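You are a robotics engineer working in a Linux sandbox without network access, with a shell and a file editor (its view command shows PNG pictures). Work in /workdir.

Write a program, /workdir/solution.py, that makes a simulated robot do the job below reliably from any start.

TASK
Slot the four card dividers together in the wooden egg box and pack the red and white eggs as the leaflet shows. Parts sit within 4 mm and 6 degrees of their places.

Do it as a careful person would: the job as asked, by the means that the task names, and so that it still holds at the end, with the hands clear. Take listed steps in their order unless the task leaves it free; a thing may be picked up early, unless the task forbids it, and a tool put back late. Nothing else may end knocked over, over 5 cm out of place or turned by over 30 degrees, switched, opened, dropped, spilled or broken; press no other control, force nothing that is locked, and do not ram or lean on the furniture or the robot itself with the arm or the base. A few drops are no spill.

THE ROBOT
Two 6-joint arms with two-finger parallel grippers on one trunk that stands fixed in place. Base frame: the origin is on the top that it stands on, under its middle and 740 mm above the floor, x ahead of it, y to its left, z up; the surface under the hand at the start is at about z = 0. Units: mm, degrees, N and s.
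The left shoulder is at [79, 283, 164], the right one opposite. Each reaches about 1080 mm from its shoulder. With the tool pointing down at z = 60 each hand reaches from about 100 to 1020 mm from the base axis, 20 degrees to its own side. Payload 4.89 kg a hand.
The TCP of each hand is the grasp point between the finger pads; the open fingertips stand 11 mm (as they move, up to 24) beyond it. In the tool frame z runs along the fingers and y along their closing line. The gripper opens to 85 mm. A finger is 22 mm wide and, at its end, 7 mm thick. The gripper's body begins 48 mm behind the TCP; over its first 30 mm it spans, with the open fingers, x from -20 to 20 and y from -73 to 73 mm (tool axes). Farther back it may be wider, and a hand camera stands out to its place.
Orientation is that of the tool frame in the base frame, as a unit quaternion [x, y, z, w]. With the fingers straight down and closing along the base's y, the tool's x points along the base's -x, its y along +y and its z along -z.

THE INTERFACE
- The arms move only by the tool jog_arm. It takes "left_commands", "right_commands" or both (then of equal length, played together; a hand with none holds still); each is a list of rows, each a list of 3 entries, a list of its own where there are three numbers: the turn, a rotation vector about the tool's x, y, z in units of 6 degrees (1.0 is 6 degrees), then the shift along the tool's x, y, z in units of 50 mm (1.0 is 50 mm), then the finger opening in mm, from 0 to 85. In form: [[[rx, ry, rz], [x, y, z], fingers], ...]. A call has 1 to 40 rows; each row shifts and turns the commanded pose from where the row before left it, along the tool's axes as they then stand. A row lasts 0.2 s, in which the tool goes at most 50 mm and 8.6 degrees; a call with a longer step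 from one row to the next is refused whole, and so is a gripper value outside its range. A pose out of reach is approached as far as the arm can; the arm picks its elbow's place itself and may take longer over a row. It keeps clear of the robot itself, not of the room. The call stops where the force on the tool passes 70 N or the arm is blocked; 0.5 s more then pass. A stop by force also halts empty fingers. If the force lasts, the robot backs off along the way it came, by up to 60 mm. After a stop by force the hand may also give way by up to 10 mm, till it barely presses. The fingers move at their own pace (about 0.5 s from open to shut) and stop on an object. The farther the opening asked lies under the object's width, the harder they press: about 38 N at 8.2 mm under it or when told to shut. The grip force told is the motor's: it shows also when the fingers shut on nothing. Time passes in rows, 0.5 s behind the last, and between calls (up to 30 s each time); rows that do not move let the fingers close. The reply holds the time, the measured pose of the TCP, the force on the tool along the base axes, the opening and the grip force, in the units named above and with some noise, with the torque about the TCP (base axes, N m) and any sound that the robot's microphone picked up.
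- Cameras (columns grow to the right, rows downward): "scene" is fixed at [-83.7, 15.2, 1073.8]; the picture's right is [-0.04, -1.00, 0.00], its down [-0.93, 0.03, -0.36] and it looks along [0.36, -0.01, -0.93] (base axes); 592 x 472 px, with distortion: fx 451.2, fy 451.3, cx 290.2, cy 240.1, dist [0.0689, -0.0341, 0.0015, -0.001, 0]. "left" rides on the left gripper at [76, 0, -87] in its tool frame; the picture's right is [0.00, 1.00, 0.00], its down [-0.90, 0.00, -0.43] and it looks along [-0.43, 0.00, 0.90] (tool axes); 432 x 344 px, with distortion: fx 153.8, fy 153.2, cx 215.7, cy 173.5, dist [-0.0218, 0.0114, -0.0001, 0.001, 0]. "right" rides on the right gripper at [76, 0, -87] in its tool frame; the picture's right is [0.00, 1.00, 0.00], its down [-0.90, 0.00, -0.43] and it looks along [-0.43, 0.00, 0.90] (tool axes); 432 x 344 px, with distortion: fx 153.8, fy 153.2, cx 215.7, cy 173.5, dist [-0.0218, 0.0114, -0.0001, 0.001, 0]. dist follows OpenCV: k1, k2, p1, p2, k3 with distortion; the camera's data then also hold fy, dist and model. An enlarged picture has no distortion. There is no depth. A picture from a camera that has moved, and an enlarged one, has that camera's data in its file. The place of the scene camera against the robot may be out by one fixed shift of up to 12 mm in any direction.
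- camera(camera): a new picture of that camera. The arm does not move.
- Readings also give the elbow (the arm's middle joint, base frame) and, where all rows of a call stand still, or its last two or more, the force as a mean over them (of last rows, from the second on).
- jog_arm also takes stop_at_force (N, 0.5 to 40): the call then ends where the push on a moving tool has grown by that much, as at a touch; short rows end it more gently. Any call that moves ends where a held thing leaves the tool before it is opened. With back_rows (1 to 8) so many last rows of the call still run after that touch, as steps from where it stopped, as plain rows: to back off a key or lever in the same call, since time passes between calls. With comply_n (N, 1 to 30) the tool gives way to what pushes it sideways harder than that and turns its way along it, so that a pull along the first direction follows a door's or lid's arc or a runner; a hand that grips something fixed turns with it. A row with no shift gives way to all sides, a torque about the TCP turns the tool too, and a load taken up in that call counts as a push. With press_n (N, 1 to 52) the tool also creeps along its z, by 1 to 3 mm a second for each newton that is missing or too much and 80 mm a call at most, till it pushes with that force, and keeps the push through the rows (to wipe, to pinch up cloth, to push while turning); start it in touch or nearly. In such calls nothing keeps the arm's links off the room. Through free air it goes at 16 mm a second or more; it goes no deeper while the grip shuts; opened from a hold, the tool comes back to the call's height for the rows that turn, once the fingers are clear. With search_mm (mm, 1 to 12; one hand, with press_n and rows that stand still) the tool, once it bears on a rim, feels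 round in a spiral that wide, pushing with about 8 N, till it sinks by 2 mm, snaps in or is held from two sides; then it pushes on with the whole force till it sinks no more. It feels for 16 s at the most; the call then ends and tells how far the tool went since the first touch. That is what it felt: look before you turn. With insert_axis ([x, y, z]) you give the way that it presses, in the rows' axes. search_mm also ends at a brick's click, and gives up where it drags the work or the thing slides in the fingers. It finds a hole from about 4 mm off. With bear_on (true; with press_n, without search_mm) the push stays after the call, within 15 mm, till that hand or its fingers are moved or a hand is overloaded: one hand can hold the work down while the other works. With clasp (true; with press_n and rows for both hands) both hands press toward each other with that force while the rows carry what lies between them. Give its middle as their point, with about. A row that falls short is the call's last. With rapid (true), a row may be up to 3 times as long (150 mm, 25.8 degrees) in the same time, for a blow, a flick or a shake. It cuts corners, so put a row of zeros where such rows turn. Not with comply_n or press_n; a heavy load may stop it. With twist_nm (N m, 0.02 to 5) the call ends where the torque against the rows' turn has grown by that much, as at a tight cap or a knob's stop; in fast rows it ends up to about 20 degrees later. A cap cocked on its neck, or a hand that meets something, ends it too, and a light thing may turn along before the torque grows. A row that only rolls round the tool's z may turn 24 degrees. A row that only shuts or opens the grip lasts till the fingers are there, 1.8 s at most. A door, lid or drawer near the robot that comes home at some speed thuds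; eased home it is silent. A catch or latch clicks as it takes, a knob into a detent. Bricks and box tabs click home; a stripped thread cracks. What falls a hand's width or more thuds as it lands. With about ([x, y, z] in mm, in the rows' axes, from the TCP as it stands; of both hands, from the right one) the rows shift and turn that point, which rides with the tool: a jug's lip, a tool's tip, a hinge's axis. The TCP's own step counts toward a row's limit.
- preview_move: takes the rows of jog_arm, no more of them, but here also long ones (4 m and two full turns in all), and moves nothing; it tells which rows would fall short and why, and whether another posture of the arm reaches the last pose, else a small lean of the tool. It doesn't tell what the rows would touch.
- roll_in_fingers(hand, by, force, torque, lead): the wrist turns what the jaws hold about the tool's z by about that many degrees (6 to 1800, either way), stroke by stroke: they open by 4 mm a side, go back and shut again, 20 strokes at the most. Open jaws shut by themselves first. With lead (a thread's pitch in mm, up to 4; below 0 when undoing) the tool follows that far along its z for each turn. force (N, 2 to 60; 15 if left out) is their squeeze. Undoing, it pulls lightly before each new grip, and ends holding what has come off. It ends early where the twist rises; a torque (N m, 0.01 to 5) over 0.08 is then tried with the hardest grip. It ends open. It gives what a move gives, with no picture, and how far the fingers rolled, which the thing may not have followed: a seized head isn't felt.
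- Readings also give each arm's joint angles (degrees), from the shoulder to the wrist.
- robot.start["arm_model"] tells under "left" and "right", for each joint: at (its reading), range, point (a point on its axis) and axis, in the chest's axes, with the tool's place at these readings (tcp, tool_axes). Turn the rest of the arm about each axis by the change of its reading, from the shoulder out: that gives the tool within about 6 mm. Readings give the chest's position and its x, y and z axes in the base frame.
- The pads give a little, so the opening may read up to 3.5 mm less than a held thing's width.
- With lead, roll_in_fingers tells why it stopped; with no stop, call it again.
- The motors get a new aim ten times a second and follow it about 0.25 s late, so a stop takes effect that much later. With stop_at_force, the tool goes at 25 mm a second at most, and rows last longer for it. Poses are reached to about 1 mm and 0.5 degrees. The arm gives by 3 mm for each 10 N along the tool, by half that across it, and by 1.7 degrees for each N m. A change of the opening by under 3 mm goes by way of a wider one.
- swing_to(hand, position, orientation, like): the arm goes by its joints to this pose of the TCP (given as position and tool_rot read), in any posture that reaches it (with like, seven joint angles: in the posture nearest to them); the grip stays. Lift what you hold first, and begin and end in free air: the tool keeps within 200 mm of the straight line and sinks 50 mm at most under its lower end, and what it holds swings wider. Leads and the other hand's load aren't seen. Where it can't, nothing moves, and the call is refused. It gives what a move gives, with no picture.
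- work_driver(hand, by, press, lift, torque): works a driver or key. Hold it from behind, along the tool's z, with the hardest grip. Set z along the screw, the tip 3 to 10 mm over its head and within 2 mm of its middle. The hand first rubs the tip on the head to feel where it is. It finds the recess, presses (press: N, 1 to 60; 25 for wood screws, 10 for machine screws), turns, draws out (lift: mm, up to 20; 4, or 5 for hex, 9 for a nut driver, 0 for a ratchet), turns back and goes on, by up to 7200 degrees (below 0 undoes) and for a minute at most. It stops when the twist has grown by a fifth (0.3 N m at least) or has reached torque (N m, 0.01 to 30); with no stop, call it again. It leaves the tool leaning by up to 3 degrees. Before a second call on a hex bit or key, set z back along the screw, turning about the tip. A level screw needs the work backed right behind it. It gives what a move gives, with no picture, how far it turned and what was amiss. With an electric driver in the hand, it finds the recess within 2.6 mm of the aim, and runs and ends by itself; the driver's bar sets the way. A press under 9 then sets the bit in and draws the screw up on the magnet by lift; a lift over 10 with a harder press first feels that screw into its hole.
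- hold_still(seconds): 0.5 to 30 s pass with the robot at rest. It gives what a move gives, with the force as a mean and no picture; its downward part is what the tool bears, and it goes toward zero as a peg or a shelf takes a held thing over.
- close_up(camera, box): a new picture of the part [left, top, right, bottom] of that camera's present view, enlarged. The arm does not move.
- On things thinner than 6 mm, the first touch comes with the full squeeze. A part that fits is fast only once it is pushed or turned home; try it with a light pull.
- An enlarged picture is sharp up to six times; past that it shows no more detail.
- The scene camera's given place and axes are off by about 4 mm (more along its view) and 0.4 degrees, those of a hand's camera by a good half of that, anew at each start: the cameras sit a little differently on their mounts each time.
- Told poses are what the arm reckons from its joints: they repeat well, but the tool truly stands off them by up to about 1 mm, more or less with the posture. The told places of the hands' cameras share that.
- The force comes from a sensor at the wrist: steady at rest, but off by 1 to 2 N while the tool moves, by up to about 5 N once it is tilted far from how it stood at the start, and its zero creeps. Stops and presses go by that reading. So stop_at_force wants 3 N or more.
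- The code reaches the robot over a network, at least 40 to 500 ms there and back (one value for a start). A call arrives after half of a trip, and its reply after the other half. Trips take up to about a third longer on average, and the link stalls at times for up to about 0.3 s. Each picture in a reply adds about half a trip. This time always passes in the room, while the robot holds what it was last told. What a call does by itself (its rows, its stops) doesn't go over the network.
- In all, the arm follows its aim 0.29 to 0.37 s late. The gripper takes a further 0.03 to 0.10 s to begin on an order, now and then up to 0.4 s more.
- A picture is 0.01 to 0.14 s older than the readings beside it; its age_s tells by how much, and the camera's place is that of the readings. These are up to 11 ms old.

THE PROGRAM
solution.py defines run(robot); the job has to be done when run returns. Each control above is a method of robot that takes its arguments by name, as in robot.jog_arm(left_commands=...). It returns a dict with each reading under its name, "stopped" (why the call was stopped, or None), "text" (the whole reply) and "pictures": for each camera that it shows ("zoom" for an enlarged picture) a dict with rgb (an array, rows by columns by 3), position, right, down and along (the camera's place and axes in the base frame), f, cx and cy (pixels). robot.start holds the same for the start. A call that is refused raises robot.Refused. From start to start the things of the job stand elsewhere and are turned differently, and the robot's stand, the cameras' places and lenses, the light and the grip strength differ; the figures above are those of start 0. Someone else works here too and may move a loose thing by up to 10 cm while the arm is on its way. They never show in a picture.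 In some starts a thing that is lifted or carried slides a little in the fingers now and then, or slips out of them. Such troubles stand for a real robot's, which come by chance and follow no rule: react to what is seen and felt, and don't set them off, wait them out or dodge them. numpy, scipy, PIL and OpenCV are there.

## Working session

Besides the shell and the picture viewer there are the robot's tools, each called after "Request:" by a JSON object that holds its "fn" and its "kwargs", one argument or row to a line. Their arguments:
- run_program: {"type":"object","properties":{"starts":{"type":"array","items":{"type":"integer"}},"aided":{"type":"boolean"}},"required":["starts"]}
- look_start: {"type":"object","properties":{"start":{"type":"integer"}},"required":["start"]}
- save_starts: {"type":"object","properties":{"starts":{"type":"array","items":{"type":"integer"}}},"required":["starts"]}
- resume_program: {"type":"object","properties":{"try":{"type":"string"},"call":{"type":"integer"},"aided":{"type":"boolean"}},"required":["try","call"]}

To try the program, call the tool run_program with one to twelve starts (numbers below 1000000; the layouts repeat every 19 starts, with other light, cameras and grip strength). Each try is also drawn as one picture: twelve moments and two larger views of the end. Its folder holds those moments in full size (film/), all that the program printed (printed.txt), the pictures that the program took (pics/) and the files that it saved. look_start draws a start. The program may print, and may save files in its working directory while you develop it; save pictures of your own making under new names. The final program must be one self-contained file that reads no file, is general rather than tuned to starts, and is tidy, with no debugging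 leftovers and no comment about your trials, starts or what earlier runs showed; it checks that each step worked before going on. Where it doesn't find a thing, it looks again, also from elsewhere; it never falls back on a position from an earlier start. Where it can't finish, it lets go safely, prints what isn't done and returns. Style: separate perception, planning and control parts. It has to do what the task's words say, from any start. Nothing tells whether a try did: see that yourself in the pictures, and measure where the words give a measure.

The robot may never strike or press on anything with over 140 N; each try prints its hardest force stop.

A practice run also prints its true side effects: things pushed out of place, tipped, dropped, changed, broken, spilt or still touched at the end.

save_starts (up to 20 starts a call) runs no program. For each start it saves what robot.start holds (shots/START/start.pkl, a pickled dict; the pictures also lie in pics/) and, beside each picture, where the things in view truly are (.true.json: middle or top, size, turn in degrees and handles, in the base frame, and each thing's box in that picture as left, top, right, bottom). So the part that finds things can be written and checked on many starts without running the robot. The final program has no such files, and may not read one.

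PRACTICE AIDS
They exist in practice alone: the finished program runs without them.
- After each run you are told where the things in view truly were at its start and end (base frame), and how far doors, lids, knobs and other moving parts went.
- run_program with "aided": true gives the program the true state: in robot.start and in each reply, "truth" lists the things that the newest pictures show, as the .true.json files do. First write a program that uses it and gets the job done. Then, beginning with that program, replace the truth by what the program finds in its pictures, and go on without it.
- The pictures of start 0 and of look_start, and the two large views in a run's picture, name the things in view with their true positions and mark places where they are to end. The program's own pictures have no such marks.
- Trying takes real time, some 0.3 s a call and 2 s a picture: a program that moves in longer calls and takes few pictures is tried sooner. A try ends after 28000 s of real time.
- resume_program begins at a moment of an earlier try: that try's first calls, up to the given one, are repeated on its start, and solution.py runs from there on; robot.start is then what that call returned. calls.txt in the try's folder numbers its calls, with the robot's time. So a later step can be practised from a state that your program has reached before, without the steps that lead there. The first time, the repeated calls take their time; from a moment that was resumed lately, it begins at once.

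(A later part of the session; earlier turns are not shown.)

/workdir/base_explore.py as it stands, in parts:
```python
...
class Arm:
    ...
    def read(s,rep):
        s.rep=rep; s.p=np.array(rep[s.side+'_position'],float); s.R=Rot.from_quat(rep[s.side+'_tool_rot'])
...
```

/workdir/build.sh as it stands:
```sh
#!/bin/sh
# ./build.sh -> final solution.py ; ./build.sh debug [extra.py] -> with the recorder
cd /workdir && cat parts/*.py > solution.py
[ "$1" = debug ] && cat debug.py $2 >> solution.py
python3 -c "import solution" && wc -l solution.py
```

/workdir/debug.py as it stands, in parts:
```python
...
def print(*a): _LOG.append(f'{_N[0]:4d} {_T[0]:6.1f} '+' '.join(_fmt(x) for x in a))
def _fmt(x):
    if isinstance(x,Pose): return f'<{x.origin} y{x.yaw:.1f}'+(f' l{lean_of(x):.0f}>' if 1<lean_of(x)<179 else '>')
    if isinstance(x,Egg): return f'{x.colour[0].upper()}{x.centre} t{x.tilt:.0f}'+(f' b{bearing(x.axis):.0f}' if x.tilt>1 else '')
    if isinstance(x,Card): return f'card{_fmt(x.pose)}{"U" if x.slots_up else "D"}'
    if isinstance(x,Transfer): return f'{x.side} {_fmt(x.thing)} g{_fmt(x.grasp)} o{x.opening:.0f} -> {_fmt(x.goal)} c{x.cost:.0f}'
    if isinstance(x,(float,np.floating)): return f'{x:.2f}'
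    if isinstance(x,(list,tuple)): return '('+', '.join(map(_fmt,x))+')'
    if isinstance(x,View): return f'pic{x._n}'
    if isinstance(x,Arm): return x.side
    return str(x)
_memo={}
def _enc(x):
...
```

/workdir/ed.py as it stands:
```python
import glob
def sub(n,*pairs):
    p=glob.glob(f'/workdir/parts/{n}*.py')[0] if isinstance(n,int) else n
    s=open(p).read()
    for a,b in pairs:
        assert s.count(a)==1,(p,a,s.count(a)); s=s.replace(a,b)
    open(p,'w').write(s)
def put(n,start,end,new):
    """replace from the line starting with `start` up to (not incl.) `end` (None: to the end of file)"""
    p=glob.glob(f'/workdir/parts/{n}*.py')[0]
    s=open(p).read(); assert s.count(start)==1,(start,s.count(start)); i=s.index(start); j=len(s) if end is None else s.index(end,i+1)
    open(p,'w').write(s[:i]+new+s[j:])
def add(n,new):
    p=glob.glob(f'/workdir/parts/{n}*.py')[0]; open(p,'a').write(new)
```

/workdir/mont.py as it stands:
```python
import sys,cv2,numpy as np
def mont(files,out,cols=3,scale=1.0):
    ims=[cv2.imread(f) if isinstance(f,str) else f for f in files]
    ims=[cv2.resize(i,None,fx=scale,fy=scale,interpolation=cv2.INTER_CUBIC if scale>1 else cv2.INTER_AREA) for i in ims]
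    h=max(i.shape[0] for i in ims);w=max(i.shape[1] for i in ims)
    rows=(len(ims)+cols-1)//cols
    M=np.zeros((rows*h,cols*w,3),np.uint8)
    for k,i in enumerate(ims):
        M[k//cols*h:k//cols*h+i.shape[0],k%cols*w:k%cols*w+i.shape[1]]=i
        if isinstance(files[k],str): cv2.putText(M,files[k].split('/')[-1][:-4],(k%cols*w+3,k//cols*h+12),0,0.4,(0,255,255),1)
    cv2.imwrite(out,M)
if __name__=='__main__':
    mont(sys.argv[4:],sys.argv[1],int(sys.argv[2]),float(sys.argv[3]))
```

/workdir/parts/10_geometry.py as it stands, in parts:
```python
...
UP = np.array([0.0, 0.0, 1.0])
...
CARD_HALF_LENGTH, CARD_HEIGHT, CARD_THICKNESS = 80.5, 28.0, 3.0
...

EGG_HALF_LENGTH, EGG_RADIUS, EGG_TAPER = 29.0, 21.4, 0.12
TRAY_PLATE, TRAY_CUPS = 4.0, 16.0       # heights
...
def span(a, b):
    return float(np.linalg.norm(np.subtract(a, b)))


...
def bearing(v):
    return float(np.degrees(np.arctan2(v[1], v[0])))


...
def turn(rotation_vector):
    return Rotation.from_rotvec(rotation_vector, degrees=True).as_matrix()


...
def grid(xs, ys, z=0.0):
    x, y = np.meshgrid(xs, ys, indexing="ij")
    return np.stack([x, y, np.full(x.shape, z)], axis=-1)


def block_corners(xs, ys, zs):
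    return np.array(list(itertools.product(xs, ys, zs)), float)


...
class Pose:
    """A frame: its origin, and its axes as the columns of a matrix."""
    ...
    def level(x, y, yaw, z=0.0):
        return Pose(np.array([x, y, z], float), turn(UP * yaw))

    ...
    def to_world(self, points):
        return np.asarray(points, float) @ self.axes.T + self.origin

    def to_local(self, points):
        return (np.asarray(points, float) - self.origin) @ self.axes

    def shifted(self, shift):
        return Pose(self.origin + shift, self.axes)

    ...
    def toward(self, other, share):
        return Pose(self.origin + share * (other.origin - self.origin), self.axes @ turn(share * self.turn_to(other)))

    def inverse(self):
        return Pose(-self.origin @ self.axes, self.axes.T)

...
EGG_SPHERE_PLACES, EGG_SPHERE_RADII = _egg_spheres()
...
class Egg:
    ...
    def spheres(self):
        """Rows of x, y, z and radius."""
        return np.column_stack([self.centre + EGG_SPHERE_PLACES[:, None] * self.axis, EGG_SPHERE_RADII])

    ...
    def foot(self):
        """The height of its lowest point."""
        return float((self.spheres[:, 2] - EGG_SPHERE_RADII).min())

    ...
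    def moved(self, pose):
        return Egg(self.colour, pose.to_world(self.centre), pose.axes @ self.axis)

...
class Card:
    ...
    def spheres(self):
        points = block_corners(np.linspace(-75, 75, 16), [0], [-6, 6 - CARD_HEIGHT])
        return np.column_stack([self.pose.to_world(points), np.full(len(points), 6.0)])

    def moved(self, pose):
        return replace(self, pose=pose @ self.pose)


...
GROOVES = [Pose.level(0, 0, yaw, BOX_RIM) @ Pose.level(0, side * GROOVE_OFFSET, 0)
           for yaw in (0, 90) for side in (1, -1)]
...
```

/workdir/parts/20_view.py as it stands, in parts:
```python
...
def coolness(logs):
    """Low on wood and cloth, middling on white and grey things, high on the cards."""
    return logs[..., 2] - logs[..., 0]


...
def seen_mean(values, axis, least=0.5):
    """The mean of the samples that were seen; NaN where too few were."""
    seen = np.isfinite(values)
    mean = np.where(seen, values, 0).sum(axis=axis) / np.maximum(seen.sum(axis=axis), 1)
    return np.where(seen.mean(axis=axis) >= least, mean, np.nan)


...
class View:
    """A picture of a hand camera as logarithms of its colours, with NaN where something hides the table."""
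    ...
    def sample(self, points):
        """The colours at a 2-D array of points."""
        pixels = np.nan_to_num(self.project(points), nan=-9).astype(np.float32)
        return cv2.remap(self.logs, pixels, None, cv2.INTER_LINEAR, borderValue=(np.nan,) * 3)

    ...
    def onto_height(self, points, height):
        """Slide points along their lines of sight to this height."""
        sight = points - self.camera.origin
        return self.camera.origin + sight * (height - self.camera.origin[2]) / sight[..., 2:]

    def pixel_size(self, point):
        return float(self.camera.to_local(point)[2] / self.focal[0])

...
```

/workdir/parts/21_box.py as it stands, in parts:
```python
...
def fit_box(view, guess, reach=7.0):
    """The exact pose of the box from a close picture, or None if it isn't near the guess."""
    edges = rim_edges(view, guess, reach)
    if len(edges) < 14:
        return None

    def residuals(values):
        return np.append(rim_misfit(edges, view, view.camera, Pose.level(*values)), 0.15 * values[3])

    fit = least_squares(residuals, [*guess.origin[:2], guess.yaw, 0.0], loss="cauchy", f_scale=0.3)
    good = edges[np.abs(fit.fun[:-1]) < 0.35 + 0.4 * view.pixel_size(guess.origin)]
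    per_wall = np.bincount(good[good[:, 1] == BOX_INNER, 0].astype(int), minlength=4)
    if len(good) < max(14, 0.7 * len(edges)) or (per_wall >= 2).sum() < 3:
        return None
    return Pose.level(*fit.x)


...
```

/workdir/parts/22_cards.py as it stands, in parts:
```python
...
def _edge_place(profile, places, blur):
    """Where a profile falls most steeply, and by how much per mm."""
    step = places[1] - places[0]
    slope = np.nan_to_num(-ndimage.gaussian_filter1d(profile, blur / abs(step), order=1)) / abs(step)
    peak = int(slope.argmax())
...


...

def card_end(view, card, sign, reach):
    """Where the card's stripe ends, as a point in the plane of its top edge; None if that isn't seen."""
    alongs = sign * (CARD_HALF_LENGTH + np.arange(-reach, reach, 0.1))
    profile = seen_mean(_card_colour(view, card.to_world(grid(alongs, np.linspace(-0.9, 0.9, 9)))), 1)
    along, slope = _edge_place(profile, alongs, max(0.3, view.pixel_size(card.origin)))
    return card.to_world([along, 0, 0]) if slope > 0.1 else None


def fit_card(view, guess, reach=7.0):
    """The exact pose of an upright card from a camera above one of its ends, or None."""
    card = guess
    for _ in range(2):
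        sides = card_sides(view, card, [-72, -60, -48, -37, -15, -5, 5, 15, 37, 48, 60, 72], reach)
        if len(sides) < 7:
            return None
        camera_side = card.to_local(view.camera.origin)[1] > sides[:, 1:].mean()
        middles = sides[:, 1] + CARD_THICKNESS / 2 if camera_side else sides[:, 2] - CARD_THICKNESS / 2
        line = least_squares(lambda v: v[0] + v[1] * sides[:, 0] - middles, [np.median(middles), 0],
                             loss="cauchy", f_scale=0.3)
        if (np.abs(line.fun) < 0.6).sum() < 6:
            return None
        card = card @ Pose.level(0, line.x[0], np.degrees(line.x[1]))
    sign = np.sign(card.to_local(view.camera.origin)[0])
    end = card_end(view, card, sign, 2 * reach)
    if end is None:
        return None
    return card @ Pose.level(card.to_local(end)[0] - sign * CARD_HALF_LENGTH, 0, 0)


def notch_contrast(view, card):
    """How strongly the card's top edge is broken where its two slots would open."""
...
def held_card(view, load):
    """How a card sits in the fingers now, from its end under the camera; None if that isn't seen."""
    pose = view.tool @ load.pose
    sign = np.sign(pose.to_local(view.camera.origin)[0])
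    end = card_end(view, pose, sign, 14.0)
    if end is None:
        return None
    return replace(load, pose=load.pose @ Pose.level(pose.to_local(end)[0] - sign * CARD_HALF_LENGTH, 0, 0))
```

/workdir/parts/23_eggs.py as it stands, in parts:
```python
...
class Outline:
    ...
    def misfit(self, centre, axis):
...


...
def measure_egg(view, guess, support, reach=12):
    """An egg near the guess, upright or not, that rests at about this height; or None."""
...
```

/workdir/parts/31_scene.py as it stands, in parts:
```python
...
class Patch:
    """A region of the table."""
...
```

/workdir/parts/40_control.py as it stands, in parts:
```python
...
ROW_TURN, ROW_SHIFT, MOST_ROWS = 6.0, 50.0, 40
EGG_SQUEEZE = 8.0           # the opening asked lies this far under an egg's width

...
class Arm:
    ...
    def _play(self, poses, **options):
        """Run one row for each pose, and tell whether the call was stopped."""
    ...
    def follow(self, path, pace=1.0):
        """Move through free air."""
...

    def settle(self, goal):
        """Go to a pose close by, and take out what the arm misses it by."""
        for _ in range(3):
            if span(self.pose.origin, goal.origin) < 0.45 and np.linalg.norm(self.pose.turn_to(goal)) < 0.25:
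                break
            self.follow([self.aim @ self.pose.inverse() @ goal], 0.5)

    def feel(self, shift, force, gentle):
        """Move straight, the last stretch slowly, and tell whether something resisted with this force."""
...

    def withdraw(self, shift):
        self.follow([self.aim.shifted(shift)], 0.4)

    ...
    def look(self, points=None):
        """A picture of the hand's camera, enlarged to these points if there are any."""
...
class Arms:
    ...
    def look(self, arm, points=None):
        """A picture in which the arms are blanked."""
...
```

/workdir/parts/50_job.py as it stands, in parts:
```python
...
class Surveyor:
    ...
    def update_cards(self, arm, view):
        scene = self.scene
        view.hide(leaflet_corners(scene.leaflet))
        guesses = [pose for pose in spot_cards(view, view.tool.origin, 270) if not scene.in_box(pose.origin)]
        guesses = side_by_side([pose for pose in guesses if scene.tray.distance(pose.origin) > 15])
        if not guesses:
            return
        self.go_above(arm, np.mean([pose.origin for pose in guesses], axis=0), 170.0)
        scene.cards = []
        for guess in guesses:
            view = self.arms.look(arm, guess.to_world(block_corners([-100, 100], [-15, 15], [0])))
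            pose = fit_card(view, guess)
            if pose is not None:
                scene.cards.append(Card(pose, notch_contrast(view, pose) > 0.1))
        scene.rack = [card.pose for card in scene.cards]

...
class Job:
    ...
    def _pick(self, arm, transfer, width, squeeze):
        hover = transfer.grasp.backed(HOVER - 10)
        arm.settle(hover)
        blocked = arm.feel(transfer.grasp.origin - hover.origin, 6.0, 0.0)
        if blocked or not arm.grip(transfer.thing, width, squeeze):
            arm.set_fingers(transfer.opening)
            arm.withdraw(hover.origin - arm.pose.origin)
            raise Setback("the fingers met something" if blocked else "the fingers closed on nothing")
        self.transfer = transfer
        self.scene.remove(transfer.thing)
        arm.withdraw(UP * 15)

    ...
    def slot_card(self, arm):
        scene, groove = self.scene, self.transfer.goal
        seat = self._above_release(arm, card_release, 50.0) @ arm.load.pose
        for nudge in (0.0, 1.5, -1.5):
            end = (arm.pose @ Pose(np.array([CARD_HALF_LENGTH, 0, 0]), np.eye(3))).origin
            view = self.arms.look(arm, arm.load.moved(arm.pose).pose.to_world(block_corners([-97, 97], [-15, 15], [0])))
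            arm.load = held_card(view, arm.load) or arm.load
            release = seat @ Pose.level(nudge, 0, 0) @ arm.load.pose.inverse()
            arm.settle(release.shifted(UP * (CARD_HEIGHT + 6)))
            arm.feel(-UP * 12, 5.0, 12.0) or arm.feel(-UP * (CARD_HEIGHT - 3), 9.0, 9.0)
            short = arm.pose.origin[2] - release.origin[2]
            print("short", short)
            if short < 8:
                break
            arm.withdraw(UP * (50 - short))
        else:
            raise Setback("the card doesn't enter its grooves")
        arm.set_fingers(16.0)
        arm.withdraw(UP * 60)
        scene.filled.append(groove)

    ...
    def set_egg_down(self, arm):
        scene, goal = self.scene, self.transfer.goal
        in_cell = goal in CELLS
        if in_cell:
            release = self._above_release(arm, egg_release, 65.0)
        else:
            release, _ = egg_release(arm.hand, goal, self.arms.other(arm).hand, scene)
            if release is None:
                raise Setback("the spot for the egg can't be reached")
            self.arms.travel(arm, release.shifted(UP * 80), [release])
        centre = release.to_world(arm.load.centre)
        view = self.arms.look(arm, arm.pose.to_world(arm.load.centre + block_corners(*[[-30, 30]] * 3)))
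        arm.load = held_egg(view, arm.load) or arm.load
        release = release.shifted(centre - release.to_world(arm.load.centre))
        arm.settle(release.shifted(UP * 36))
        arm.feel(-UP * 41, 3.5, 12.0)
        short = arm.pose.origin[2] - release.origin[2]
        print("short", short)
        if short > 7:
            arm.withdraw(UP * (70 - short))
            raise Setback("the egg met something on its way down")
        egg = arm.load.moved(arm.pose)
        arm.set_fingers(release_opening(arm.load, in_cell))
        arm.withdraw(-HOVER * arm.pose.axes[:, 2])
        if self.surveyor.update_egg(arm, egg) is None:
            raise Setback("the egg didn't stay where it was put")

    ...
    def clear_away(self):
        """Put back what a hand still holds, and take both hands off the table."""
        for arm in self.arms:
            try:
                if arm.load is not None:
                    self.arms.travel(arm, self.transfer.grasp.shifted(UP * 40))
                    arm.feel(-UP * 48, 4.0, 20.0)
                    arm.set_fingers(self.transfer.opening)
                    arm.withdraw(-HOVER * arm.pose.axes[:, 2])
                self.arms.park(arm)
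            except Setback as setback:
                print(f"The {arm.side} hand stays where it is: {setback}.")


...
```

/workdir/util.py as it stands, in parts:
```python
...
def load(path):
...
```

Request:
{"fn": "run_program", "kwargs": {
  "starts": [12],
  "aided": true
}}

```text
start 12: the program ran to its end; ended at 665 s after 468 calls; force stops 0; side effects: none; picture: runs/010_start12/film.png
truly, at the start (base frame, mm): wooden egg box middle [302.0, 90.0, 21.0], turned -90.0 degrees; card divider middle [244.0, 317.0, 22.0], turned -76.0 degrees; card divider middle [285.0, 327.0, 22.0], turned -76.0 degrees; card divider middle [326.0, 337.0, 22.0], turned -76.0 degrees; card divider middle [367.0, 346.0, 22.0], turned -76.0 degrees; red salted egg middle [171.0, -78.0, 29.0], turned -21.0 degrees; red salted egg middle [246.0, -326.0, 29.0], turned -94.0 degrees; red salted egg middle [164.0, 35.0, 29.0], turned 53.0 degrees; red salted egg middle [481.0, -219.0, 21.0], turned 73.0 degrees; red salted egg middle [418.0, -11.0, 20.0], turned -179.0 degrees; white boiled egg middle [540.0, -136.0, 29.0], turned -36.0 degrees; white boiled egg middle [447.0, 28.0, 29.0], turned 82.0 degrees; white boiled egg middle [162.0, -148.0, 29.0], turned 83.0 degrees; white boiled egg middle [563.0, -293.0, 29.0], turned -26.0 degrees; egg leaflet middle [608.0, 189.0, 133.0], turned -94.0 degrees; pulp egg tray middle [312.0, -155.0, 8.0], turned -90.0 degrees
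truly, at the end (base frame, mm): wooden egg box middle [302.0, 91.0, 21.0], turned -90.0 degrees; card divider middle [244.0, 318.0, 22.0], turned -76.0 degrees; card divider middle [285.0, 327.0, 22.0], turned -76.0 degrees; card divider middle [328.0, 91.0, 28.0], turned -90.0 degrees; card divider middle [367.0, 347.0, 22.0], turned -76.0 degrees; red salted egg middle [171.0, -78.0, 29.0], turned -21.0 degrees; red salted egg middle [246.0, -326.0, 29.0], turned -94.0 degrees; red salted egg middle [164.0, 35.0, 29.0], turned 53.0 degrees; red salted egg middle [481.0, -219.0, 21.0], turned 73.0 degrees; red salted egg middle [418.0, -11.0, 20.0], turned -179.0 degrees; white boiled egg middle [540.0, -136.0, 29.0], turned -36.0 degrees; white boiled egg middle [447.0, 28.0, 29.0], turned 82.0 degrees; white boiled egg middle [162.0, -148.0, 29.0], turned 83.0 degrees; white boiled egg middle [563.0, -293.0, 29.0], turned -26.0 degrees; egg leaflet middle [608.0, 189.0, 133.0], turned -94.0 degrees; yellow t-shirt middle [343.0, -437.0, 32.0], its own corners (two of the hem, then the upper outer ends) [[347.0, -516.0, 1.0], [339.0, -444.0, 1.0], [441.0, -388.0, 1.0], [266.0, -492.0, 1.0]], the middle of its top edge [365.0, -353.0, 5.0], 21% lying open
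 122  158.9 Looking again: the card doesn't enter its grooves.
 141  186.8 Looking again: the card doesn't enter its grooves.
 159  214.0 Looking again: the card doesn't enter its grooves.
 175  239.1 Looking again: the card doesn't enter its grooves.
 192  265.0 Looking again: the card doesn't enter its grooves.
 209  291.2 Looking again: the card doesn't enter its grooves.
 228  319.9 Looking again: the card doesn't enter its grooves.
 245  346.1 Looking again: the card doesn't enter its grooves.
 468  664.9 Not done: 3 dividers and 9 eggs are not in their places. cpu 16 wall 619
```

```bash
cd /workdir && grep -v "   jog" runs/010_start12/log.txt | head -72 | cut -c1-200; awk '$1>=88 && $1<=122' runs/010_start12/log.txt | grep jog | cut -c1-140
```

```text
   5    7.0 search_box => <[300.5  86.7   0. ] y1.0>
   8   11.2 search_box => <[298.1  91.    0. ] y-1.0>
   8   11.2 find_leaflet => <[510.5 193.    0. ] y-4.0> [1.7s]
  11   11.2 # calibrate left
  14   19.1 fit_box => <[301.5  92.5  -2.3] y-90.1>
  17   22.1 fit_box => <[301.7  92.3  -1.7] y-90.1>
  20   26.7 fit_box => <[300.2  91.   -1.3] y-90.1>
  23   31.4 fit_box => <[301.2  89.3  -1.6] y-90.1>
  26   34.4 fit_box => <[301.6  89.2  -2.1] y-90.1>
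  26   34.4 fit_mount <[ 75.6   0.8 -87.1] y90.0 l155> => (<[ 74.5   0.2 -88.5] y90.1 l154>, <[301.6  90.8  -0.1] y-90.1>, 0.31)
  26   34.4 # calibrate right
  31   43.7 fit_box => <[303.3  89.5  -1.4] y-90.1>
  34   46.8 fit_box => <[303.2  89.4  -0.9] y-90.2>
  37   51.3 fit_box => <[301.9  88.   -1. ] y-90.2>
  40   55.9 fit_box => <[300.4  89.3  -1. ] y-90.2>
  43   59.1 fit_box => <[300.5  89.3  -1.6] y-90.1>
  43   59.1 fit_mount <[ 75.9  -0.3 -87.2] y90.0 l155> => (<[ 75.4   0.9 -88.2] y90.0 l154>, <[301.8  89.4  -0. ] y-90.2>, 0.27)
  43   59.1 # survey
  46   63.1 search_box => <[301.8  89.4   0. ] y-1.0>
  47   63.1 measure_egg R[415. -15.  26.] t0 0.00 => R[418.2 -11.5  21.8] t94 b94
  48   63.1 measure_egg R[ 475. -219.   26.] t0 0.00 => R[ 480.  -219.    22.5] t113 b-1
  49   63.1 measure_egg R[163.  36.  26.] t0 0.00 => R[164.   35.5  29.9] t0
  50   63.1 measure_egg R[ 244. -327.   26.] t0 0.00 => R[ 245.7 -323.7   29.6] t175 b85
  51   63.1 measure_egg R[169. -78.  26.] t0 0.00 => R[172.2 -78.7  29.6] t178 b-40
  52   63.1 measure_egg W[ 541. -138.   26.] t0 0.00 => W[ 539.8 -137.6   29.7] t0
  53   63.1 measure_egg W[ 565. -300.   26.] t0 0.00 => W[ 562.3 -294.6   29.7] t0
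  54   63.1 measure_egg W[451.  33.  26.] t0 0.00 => W[448.   28.2  29.3] t0
  55   63.1 measure_egg W[ 160. -147.   26.] t0 0.00 => W[ 163.9 -147.9   29.5] t172 b-34
  56   63.1 measure_egg W[277. -69.  26.] t0 4.00 => None
  59   71.3 search_box => <[299.3  89.4   0. ] y-1.0>
  60   71.3 measure_egg W[ 562.3 -294.6   29.7] t0 0.00 => W[ 560.5 -292.1   30. ] t0
  61   71.3 measure_egg W[ 163.9 -147.9   29.5] t172 b-34 0.00 => W[ 162.6 -144.1   28.4] t173 b-4
  62   71.3 measure_egg W[ 277. -171.   26.] t0 4.00 => None
  63   71.3 measure_egg W[ 343. -102.   26.] t0 4.00 => None
  64   71.3 measure_egg W[ 343. -168.   26.] t0 4.00 => None
  65   71.3 measure_egg W[ 277. -102.   26.] t0 4.00 => None
  66   71.3 measure_egg W[ 274. -225.   26.] t0 4.00 => None
  67   71.3 measure_egg W[ 340. -225.   26.] t0 4.00 => None
  68   71.3 measure_egg W[400. -99.  26.] t0 4.00 => None
  69   71.3 measure_egg W[ 223. -171.   26.] t0 4.00 => None
  72   81.2 fit_card <[365.4 343.9  36. ] y102.0> => <[366.3 346.6  36. ] y103.3>
  72   81.2 notch_contrast => 0.06
  73   81.2 fit_card <[325. 338.  36.] y104.0> => <[325.3 337.   36. ] y103.4>
  73   81.2 notch_contrast => 1.51
  74   81.2 fit_card <[284.7 325.9  36. ] y104.0> => <[284.4 327.3  36. ] y103.4>
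  74   81.2 notch_contrast => 0.01
  75   81.2 fit_card <[243.  319.6  36. ] y104.0> => <[243.6 317.5  36. ] y103.4>
  75   81.2 notch_contrast => 1.18
  75   81.2 # take_card
  75   81.2 next_card_transfer => left card<[325.3 337.   36. ] y103.4>U g<[325.3 337.   46.5] y-76.6> o20 -> <[ 0. 26. 42.] y0.0> c15
  78   87.6 fit_card <[325.3 337.   36. ] y103.4> => <[325.7 337.4  36. ] y103.3>
  78   87.6 notch_contrast => 0.54
  85   99.0 # slot_card left
  88  103.0 fit_box => <[301.4  90.8   0.4] y-90.1>
  89  103.0 held_card card<[-0.4  0.1 10.6] y-179.7>U => card<[ 0.5  0.1 10.6] y-179.7>U
  92  111.8 short -0.39
  94  115.9 # take_card
  94  115.9 next_card_transfer => left card<[243.6 317.5  36. ] y103.4>U g<[244.6 313.3  48. ] y-76.6 l10> o20 -> <[  0. -26.  42.] y0.0> c34
  97  118.9 fit_card <[243.6 317.5  36. ] y103.4> => <[244.9 314.2  36. ] y103.4>
  97  118.9 notch_contrast => 0.41
 103  129.0 # slot_card left
 106  133.0 fit_box => <[301.9  90.6   0.3] y-90.2>
 107  133.0 held_card card<[-2.5 -0.3 12. ] y-179.9 l10>U => card<[-1.6 -0.3 11.9] y-179.9 l10>U
 111  140.7 short 27.30
 113  142.7 held_card card<[-1.6 -0.3 11.9] y-179.9 l10>U => card<[-1.6 -0.3 11.9] y-179.9 l10>U
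 115  147.5 short 27.00
 117  149.5 held_card card<[-1.6 -0.3 11.9] y-179.9 l10>U => card<[-1.6 -0.3 11.9] y-179.9 l10>U
 121  156.9 short 27.00
 122  158.9 Looking again: the card doesn't enter its grooves.
 122  158.9 # slot_card left
 123  158.9 fit_box => <[301.8  90.5   0.3] y-90.2>
 124  158.9 held_card card<[-1.6 -0.3 11.9] y-179.9 l10>U => card<[-1.6 -0.3 11.9] y-179.9 l10>U
  90  105.3    jog l 4  (327.80, 91.10, 87.20) F (-0.10, 0.00, -0.50) M (0.00, -0.01, 0.01) 2.90 37.40 
  91  108.5    jog l 12 5.00 (327.90, 91.00, 75.00) F (-0.60, 0.00, -0.20) M (-0.06, 0.02, -0.03) 2.90 37.80 
  92  111.8    jog l 12 9.00 (327.90, 90.80, 52.60) F (-2.10, 0.60, 5.90) M (0.06, 0.04, -0.06) 2.90 37.50 
  93  113.5    jog l 1  (327.80, 90.90, 52.60) F (-0.20, 0.10, 0.00) M (-0.01, -0.02, 0.01) 16.10 0.10 
  94  115.9    jog l 8  (328.10, 90.80, 110.00) F (0.10, 0.50, -0.60) M (-0.07, 0.02, -0.02) 16.10 0.10 
  96  118.9    jog l 9  (247.40, 303.60, 101.30) F (0.00, 0.30, 0.00) M (-0.04, -0.01, 0.00) 19.90 0.00 
  98  120.7    jog l 3  (247.80, 302.70, 93.40) F (-0.20, 0.80, -0.40) M (-0.09, -0.02, 0.01) 19.90 0.00 
  99  121.9    jog l 2  (247.70, 302.40, 92.30) F (0.00, 0.70, -0.10) M (-0.09, 0.00, 0.02) 19.90 0.10 
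 100  125.0    jog l 11 6.00 (245.80, 309.70, 47.30) F (0.30, 0.60, -0.40) M (-0.07, 0.04, 0.02) 19.90 0.10 
 101  126.2    jog l 1  (245.70, 309.70, 47.40) F (0.20, 0.50, 0.00) M (-0.03, 0.00, 0.01) 2.90 37.30 
 102  127.2    jog l 1  (245.60, 309.70, 47.40) F (0.10, 0.30, 0.20) M (-0.02, 0.00, 0.02) 2.90 37.60 
 103  129.0    jog l 5  (245.60, 309.70, 62.40) F (0.00, 0.60, -0.90) M (-0.06, 0.02, 0.00) 2.90 37.20 
 105  133.0    jog l 14  (274.40, 86.30, 104.20) F (-0.10, 1.00, -1.10) M (-0.12, -0.02, 0.01) 2.90 37.10 
 108  135.3    jog l 4  (276.30, 87.30, 87.70) F (0.10, 0.80, -0.80) M (-0.11, 0.00, 0.02) 2.90 37.40 
 109  136.5    jog l 2  (274.90, 87.40, 87.70) F (0.40, 0.30, -0.50) M (-0.05, 0.05, 0.02) 2.90 38.00 
 110  137.7    jog l 2  (275.50, 86.30, 87.40) F (0.00, 0.70, -1.10) M (-0.08, -0.01, 0.01) 2.90 37.90 
 111  140.7    jog l 12 5.00 (276.10, 86.10, 81.00) F (-0.30, 0.30, 0.90) M (0.03, -0.04, 0.00) 2.90 37.70 STOP
 112  142.7    jog l 6  (275.50, 86.70, 103.40) F (-0.50, 0.20, -1.10) M (-0.01, -0.07, -0.01) 2.90 37.70 
 114  144.6    jog l 4  (275.60, 88.40, 87.80) F (0.10, 0.70, -0.70) M (-0.10, 0.02, 0.02) 2.90 37.60 
 115  147.5    jog l 12 5.00 (275.90, 88.30, 80.70) F (0.00, -0.20, 1.90) M (0.10, -0.01, 0.00) 2.90 37.40 STOP
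 116  149.5    jog l 6  (275.70, 88.60, 103.10) F (0.00, 0.50, -1.10) M (-0.06, 0.00, -0.01) 2.90 37.50 
 118  151.4    jog l 4  (275.90, 86.00, 88.10) F (-0.20, 0.60, -0.70) M (-0.07, -0.01, 0.01) 2.90 37.80 
 119  152.7    jog l 2  (274.80, 85.30, 87.60) F (0.30, 0.70, -0.50) M (-0.10, 0.05, 0.01) 2.90 37.60 
 120  154.0    jog l 2  (276.10, 85.30, 87.70) F (0.30, 0.50, -0.50) M (-0.08, 0.04, 0.01) 2.90 37.20 
 121  156.9    jog l 12 5.00 (276.50, 84.90, 80.70) F (0.40, 0.20, 0.80) M (-0.04, 0.03, 0.01) 2.90 37.40 STOP
 122  158.9    jog l 6  (275.80, 85.60, 103.40) F (0.20, 0.40, -1.30) M (-0.04, 0.02, 0.00) 2.90 37.50 
```

```bash
cd /workdir && cat >> dev.py <<'E'
import pickle,sys,os
exec(open('/workdir/debug.py').read().split('def _fmt(x):')[1].split('_memo={}')[0].join(['def _fmt(x):','']))
np.set_printoptions(precision=1,suppress=True,linewidth=200)
def P(*a): print(*map(_fmt,a))
def dec(x):
    if isinstance(x,(list,tuple)): return type(x)(map(dec,x))
    if isinstance(x,dict) and '_t' in x:
        t=x['_t']
        if t=='View':
            pic={**x['picture'],'rgb':cv2.imdecode(x['picture']['rgb'],-1)}; tool=dec(x['tool'])
            v=View(pic,tool,tool.inverse()@dec(x['camera']),x['opening']); v.logs[cv2.imdecode(x['mask'],-1)>0]=np.nan; v._n=x['n']; v.truth=x['truth']; v.raw=pic['rgb'][:,:,::-1].copy(); v.pic=pic; return v
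        if t=='Patch': return Patch(cv2.imdecode(x['mask'],-1)>0)
        if t=='groove': return GROOVES[x['k']]
        return globals()[t](**{k:dec(v) for k,v in x.items() if k!='_t' and k in globals()[t].__dataclass_fields__})
    return x
def recs(run,name,lo=0,hi=1e9):
    for d in sorted(glob.glob(f'/workdir/runs/{run}/rec.pkl')):
        for nm,n,a,r in pickle.load(open(d,'rb')):
            if nm in name.split() and lo<=n<=hi: yield (d.split('/')[-2].replace('start',''),n),dec(a),dec(r)
def label(im,t): cv2.putText(im,str(t),(3,16),0,0.55,(255,255,255),1,cv2.LINE_AA); return im
def true_egg(v,c):
    T=[t for t in (v.truth or []) if 'ed egg' in t['name'] and span(t['centre'],c)<25]
    return min(T,key=lambda t:span(t['centre'],c)) if T else None
E
python3 - <<'E'
from dev import *
ims=[label(a[0].raw,k) for k,a,r in recs('010*','fit_card held_card',72,107)]
mont(ims,'tmp/m.png',4,1)
E
```

```text
(no output)
```

View /workdir/tmp/m.png

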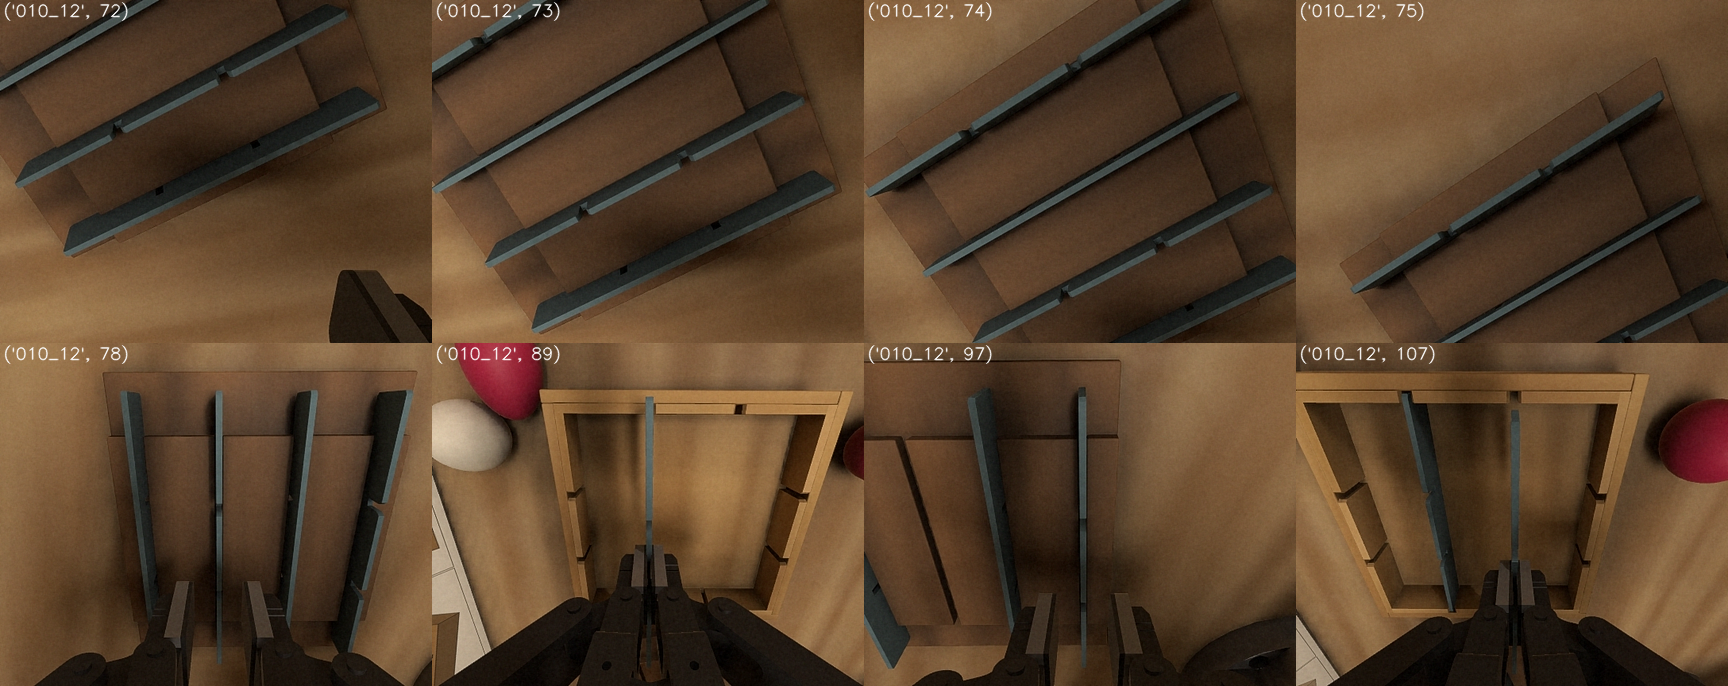

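```bash
cd /workdir && python3 - <<'E'
from ed import *
put(22,'def card_end(','def fit_card(','''def card_overhang(view, card, sign, reach):
    """How much farther along its length the card lies, going by one of its ends; None if that isn't seen."""
    alongs = sign * (CARD_HALF_LENGTH + np.arange(-reach, reach + 6, 0.1))
    profile = seen_mean(coolness(view.sample(card.to_world(grid(alongs, np.linspace(-0.9, 0.9, 9))))), 1)
    along, slope = _edge_place(profile, alongs, max(0.4, view.pixel_size(card.origin)))
    if slope < 0.1:
        return None
    corners = [(CARD_HALF_LENGTH - 1, 0), (CARD_HALF_LENGTH, -1), (CARD_HALF_LENGTH, 1.5 - CARD_HEIGHT)]
    seen = card.to_world([along, 0, 0])
    return sign * min(sign * card.to_local(view.onto_height(seen, card.to_world([along, 0, z])[2]))[0] - x
                      for x, z in corners)


''')
sub(22,('''    sign = np.sign(card.to_local(view.camera.origin)[0])
    end = card_end(view, card, sign, 2 * reach)
    if end is None:
        return None
    return card @ Pose.level(card.to_local(end)[0] - sign * CARD_HALF_LENGTH, 0, 0)
''','''    shift = card_overhang(view, card, np.sign(card.to_local(view.camera.origin)[0]), 2 * reach)
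    return None if shift is None else card @ Pose.level(shift, 0, 0)
'''),('''    sign = np.sign(pose.to_local(view.camera.origin)[0])
    end = card_end(view, pose, sign, 14.0)
    if end is None:
        return None
    return replace(load, pose=load.pose @ Pose.level(pose.to_local(end)[0] - sign * CARD_HALF_LENGTH, 0, 0))
''','''    shift = card_overhang(view, pose, np.sign(pose.to_local(view.camera.origin)[0]), 14.0)
    return None if shift is None else replace(load, pose=load.pose @ Pose.level(shift, 0, 0))
'''),("from a camera above one of its ends, or None","from a close picture, or None"))
put(40,'    def settle(','    def withdraw(','''    def feel(self, goal, force, gentle):
        """Move straight, the last stretch slowly, and tell whether something resisted with this force."""
        length = span(goal.origin, self.aim.origin)
        brisk = max(length - gentle, 0.0)
        places = np.append(np.linspace(0, brisk, int(np.ceil(brisk / 4.8)) + 1)[1:],
                           np.linspace(brisk, length, int((length - brisk) / 1.2) + 2)[1:])
        poses = [self.aim.toward(goal, place / length) for place in places]
        return any(self._play(poses[k:k + MOST_ROWS], stop_at_force=force) for k in range(0, len(poses), MOST_ROWS))

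''')
sub(50,('''        arm.settle(hover)
        blocked = arm.feel(transfer.grasp.origin - hover.origin, 6.0, 0.0)''','''        arm.follow([hover])
        blocked = arm.feel(transfer.grasp, 6.0, 0.0)'''),
('''            end = (arm.pose @ Pose(np.array([CARD_HALF_LENGTH, 0, 0]), np.eye(3))).origin
            view = self.arms.look(arm, arm.load.moved(arm.pose).pose.to_world(block_corners([-97, 97], [-15, 15], [0])))
''','''            end = max(arm.load.pose.to_world(block_corners([-CARD_HALF_LENGTH, CARD_HALF_LENGTH], [0], [0])).tolist())
            view = self.arms.look(arm, arm.pose.to_world(end + block_corners([-26, 26], [0], [0])))
'''),
('''            arm.settle(release.shifted(UP * (CARD_HEIGHT + 6)))
            arm.feel(-UP * 12, 5.0, 12.0) or arm.feel(-UP * (CARD_HEIGHT - 3), 9.0, 9.0)
''','''            arm.follow([release.shifted(UP * (CARD_HEIGHT + 10))])
            if not arm.feel(release.shifted(UP * (CARD_HEIGHT - 5)), 5.0, 10.0):
                arm.feel(release.shifted(-UP * 3), 9.0, 9.0)
'''),
('''        arm.settle(release.shifted(UP * 36))
        arm.feel(-UP * 41, 3.5, 12.0)
''','''        arm.follow([release.shifted(UP * 38)])
        arm.feel(release.shifted(-UP * 5), 3.5, 12.0)
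'''),("arm.feel(-UP * 48, 4.0, 20.0)","arm.feel(self.transfer.grasp.shifted(-UP * 8), 4.0, 20.0)"),
("notch_contrast(view, pose) > 0.1","notch_contrast(view, pose) > 0.25"))
E
cat > t6.py <<'E'
from dev import *
import dev
data=[]
for k,a,r in recs(sys.argv[1],'measure_egg'):
    if r is None: continue
    t=true_egg(a[0],r.centre)
    if t: data.append((k,a[0],r,t))
data=data[:40]
def shape(L,R,T,Q):
    t=np.cos(np.linspace(0,np.pi,400)); h,rad=L*t,R*np.sqrt(1-t*t)*(1-T*t+Q*t*t)
    dev.EGG_SPHERE_PLACES=np.linspace(-14,19,45); dev.EGG_SPHERE_RADII=np.hypot(h-dev.EGG_SPHERE_PLACES[:,None],rad).min(1)
def res(v,show=False):
    shape(*v); out=[]
    for k,view,r,t in data:
        o=r.outlines[-1]
        up=t['tilt']==0
        def f(x):
            ax=UP if up else turn(UP*x[2])@turn([0,t['tilt'],0])@UP
            c=np.array([x[0],x[1],t['centre'][2] if up else x[3]]); return o.misfit(c,ax)
        fit=least_squares(f,[*r.centre[:2],bearing(r.axis),r.centre[2]],loss='soft_l1',f_scale=0.2)
        out.append(fit.fun)
        if show: P(k,r.colour,t['centre'],t['tilt'],fit.x,np.median(np.abs(fit.fun)),np.median(fit.fun))
    return np.concatenate(out)
fit=least_squares(res,[29,21.4,.12,0],loss='soft_l1',f_scale=0.2,diff_step=1e-3,x_scale=[1,1,.05,.05],max_nfev=10); print(fit.x.round(3).tolist()); data=data[:14]; res(fit.x,True)
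E
python3 t6.py '010*'; python3 - <<'E'
from dev import *
for k,a,r in recs('010*','fit_card',72,107): P(k,r,fit_card(*a))
for k,a,r in recs('010*','held_card',72,107): P(k,a[1],held_card(*a))
E
```

```text
[28.953, 21.957, 0.121, 0.0]
(010_12, 47) red (418.00, -11.00, 20.00) 91 [420.2  -9.6  95.7  15.3] 0.09 -0.01
(010_12, 48) red (481.00, -219.00, 21.00) 115 [ 481.6 -219.4   -1.    18.8] 0.05 0.01
(010_12, 49) red (164.00, 35.00, 29.00) 0 [164.2  36.1 114.3  29.9] 0.16 -0.16
(010_12, 50) red (246.00, -326.00, 29.00) 0 [ 245.4 -326.    85.3   29.6] 0.06 0.06
(010_12, 51) red (171.00, -78.00, 29.00) 0 [170.9 -77.4 -39.7  29.6] 0.12 -0.07
(010_12, 52) white (540.00, -136.00, 29.00) 0 [ 540.3 -137.     2.5   29.7] 0.08 -0.00
(010_12, 53) white (563.00, -293.00, 29.00) 0 [ 562.9 -294.4  -13.2   29.7] 0.08 -0.01
(010_12, 54) white (447.00, 28.00, 29.00) 0 [ 447.9   27.8 -147.5   29.3] 0.12 -0.08
(010_12, 55) white (162.00, -148.00, 29.00) 0 [ 162.2 -147.4  -33.9   29.5] 0.11 0.11
(010_12, 60) white (563.00, -293.00, 29.00) 0 [ 561.2 -292.7  -16.4   30. ] 0.13 0.07
(010_12, 61) white (162.00, -148.00, 29.00) 0 [ 161.3 -146.1   -4.    28.4] 0.15 0.05
(010_12, 72) <[366.3 346.6  36. ] y103.3> <[366.2 346.9  36. ] y103.3>
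(010_12, 73) <[325.3 337.   36. ] y103.4> <[325.2 337.4  36. ] y103.4>
(010_12, 74) <[284.4 327.3  36. ] y103.4> <[284.3 327.6  36. ] y103.4>
(010_12, 75) <[243.6 317.5  36. ] y103.4> <[243.5 317.7  36. ] y103.4>
(010_12, 78) <[325.7 337.4  36. ] y103.3> <[325.7 337.3  36. ] y103.3>
(010_12, 97) <[244.9 314.2  36. ] y103.4> <[244.  317.9  36. ] y103.4>
(010_12, 89) card<[-0.4  0.1 10.6] y-179.7>U card<[ 0.6  0.1 10.6] y-179.7>U
(010_12, 107) card<[-2.5 -0.3 12. ] y-179.9 l10>U card<[-5.2 -0.3 12.5] y-179.9 l10>U
```

```bash
cd /workdir && python3 - <<'E'
from ed import *
sub(10,("29.0, 21.4, 0.12","29.0, 22.0, 0.12"),('''        """The height of its lowest point."""
        return float((self.spheres[:, 2] - EGG_SPHERE_RADII).min())''','''        """The height of what it rests on; it lies a little lower on its side than its outline suggests."""
        return float((self.spheres[:, 2] - EGG_SPHERE_RADII).min() + 1.7 * np.hypot(*self.axis[:2]))'''))
sub(40,("EGG_SQUEEZE = 8.0 ","EGG_SQUEEZE = 9.5 "))
E
python3 - <<'E'
from dev import *
for k,a,r in recs('010*','measure_egg',0,61): P(k,r,'|',measure_egg(*a))
E
./build.sh debug
```

```text
(010_12, 47) R[418.2 -11.5  21.8] t94 b94 | R[418.9 -10.9  19.7] t96 b94
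(010_12, 48) R[ 480.  -219.    22.5] t113 b-1 | R[ 480.8 -219.2   20.5] t116 b-1
(010_12, 49) R[164.   35.5  29.9] t0 | R[164.   36.4  28.3] t0
(010_12, 50) R[ 245.7 -323.7   29.6] t175 b85 | R[ 245.4 -325.9   29.1] t0
(010_12, 51) R[172.2 -78.7  29.6] t178 b-40 | R[170.8 -77.3  28.5] t0
(010_12, 52) W[ 539.8 -137.6   29.7] t0 | W[ 540.4 -137.    28.9] t0
(010_12, 53) W[ 562.3 -294.6   29.7] t0 | W[ 563.1 -294.4   28.7] t0
(010_12, 54) W[448.   28.2  29.3] t0 | W[447.7  27.7  29. ] t0
(010_12, 55) W[ 163.9 -147.9   29.5] t172 b-34 | W[ 162.3 -147.4   29.4] t0
(010_12, 56) None | None
(010_12, 60) W[ 560.5 -292.1   30. ] t0 | W[ 561.4 -293.1   28.5] t0
(010_12, 61) W[ 162.6 -144.1   28.4] t173 b-4 | W[ 161.3 -145.8   29.3] t0
2106 solution.py
```

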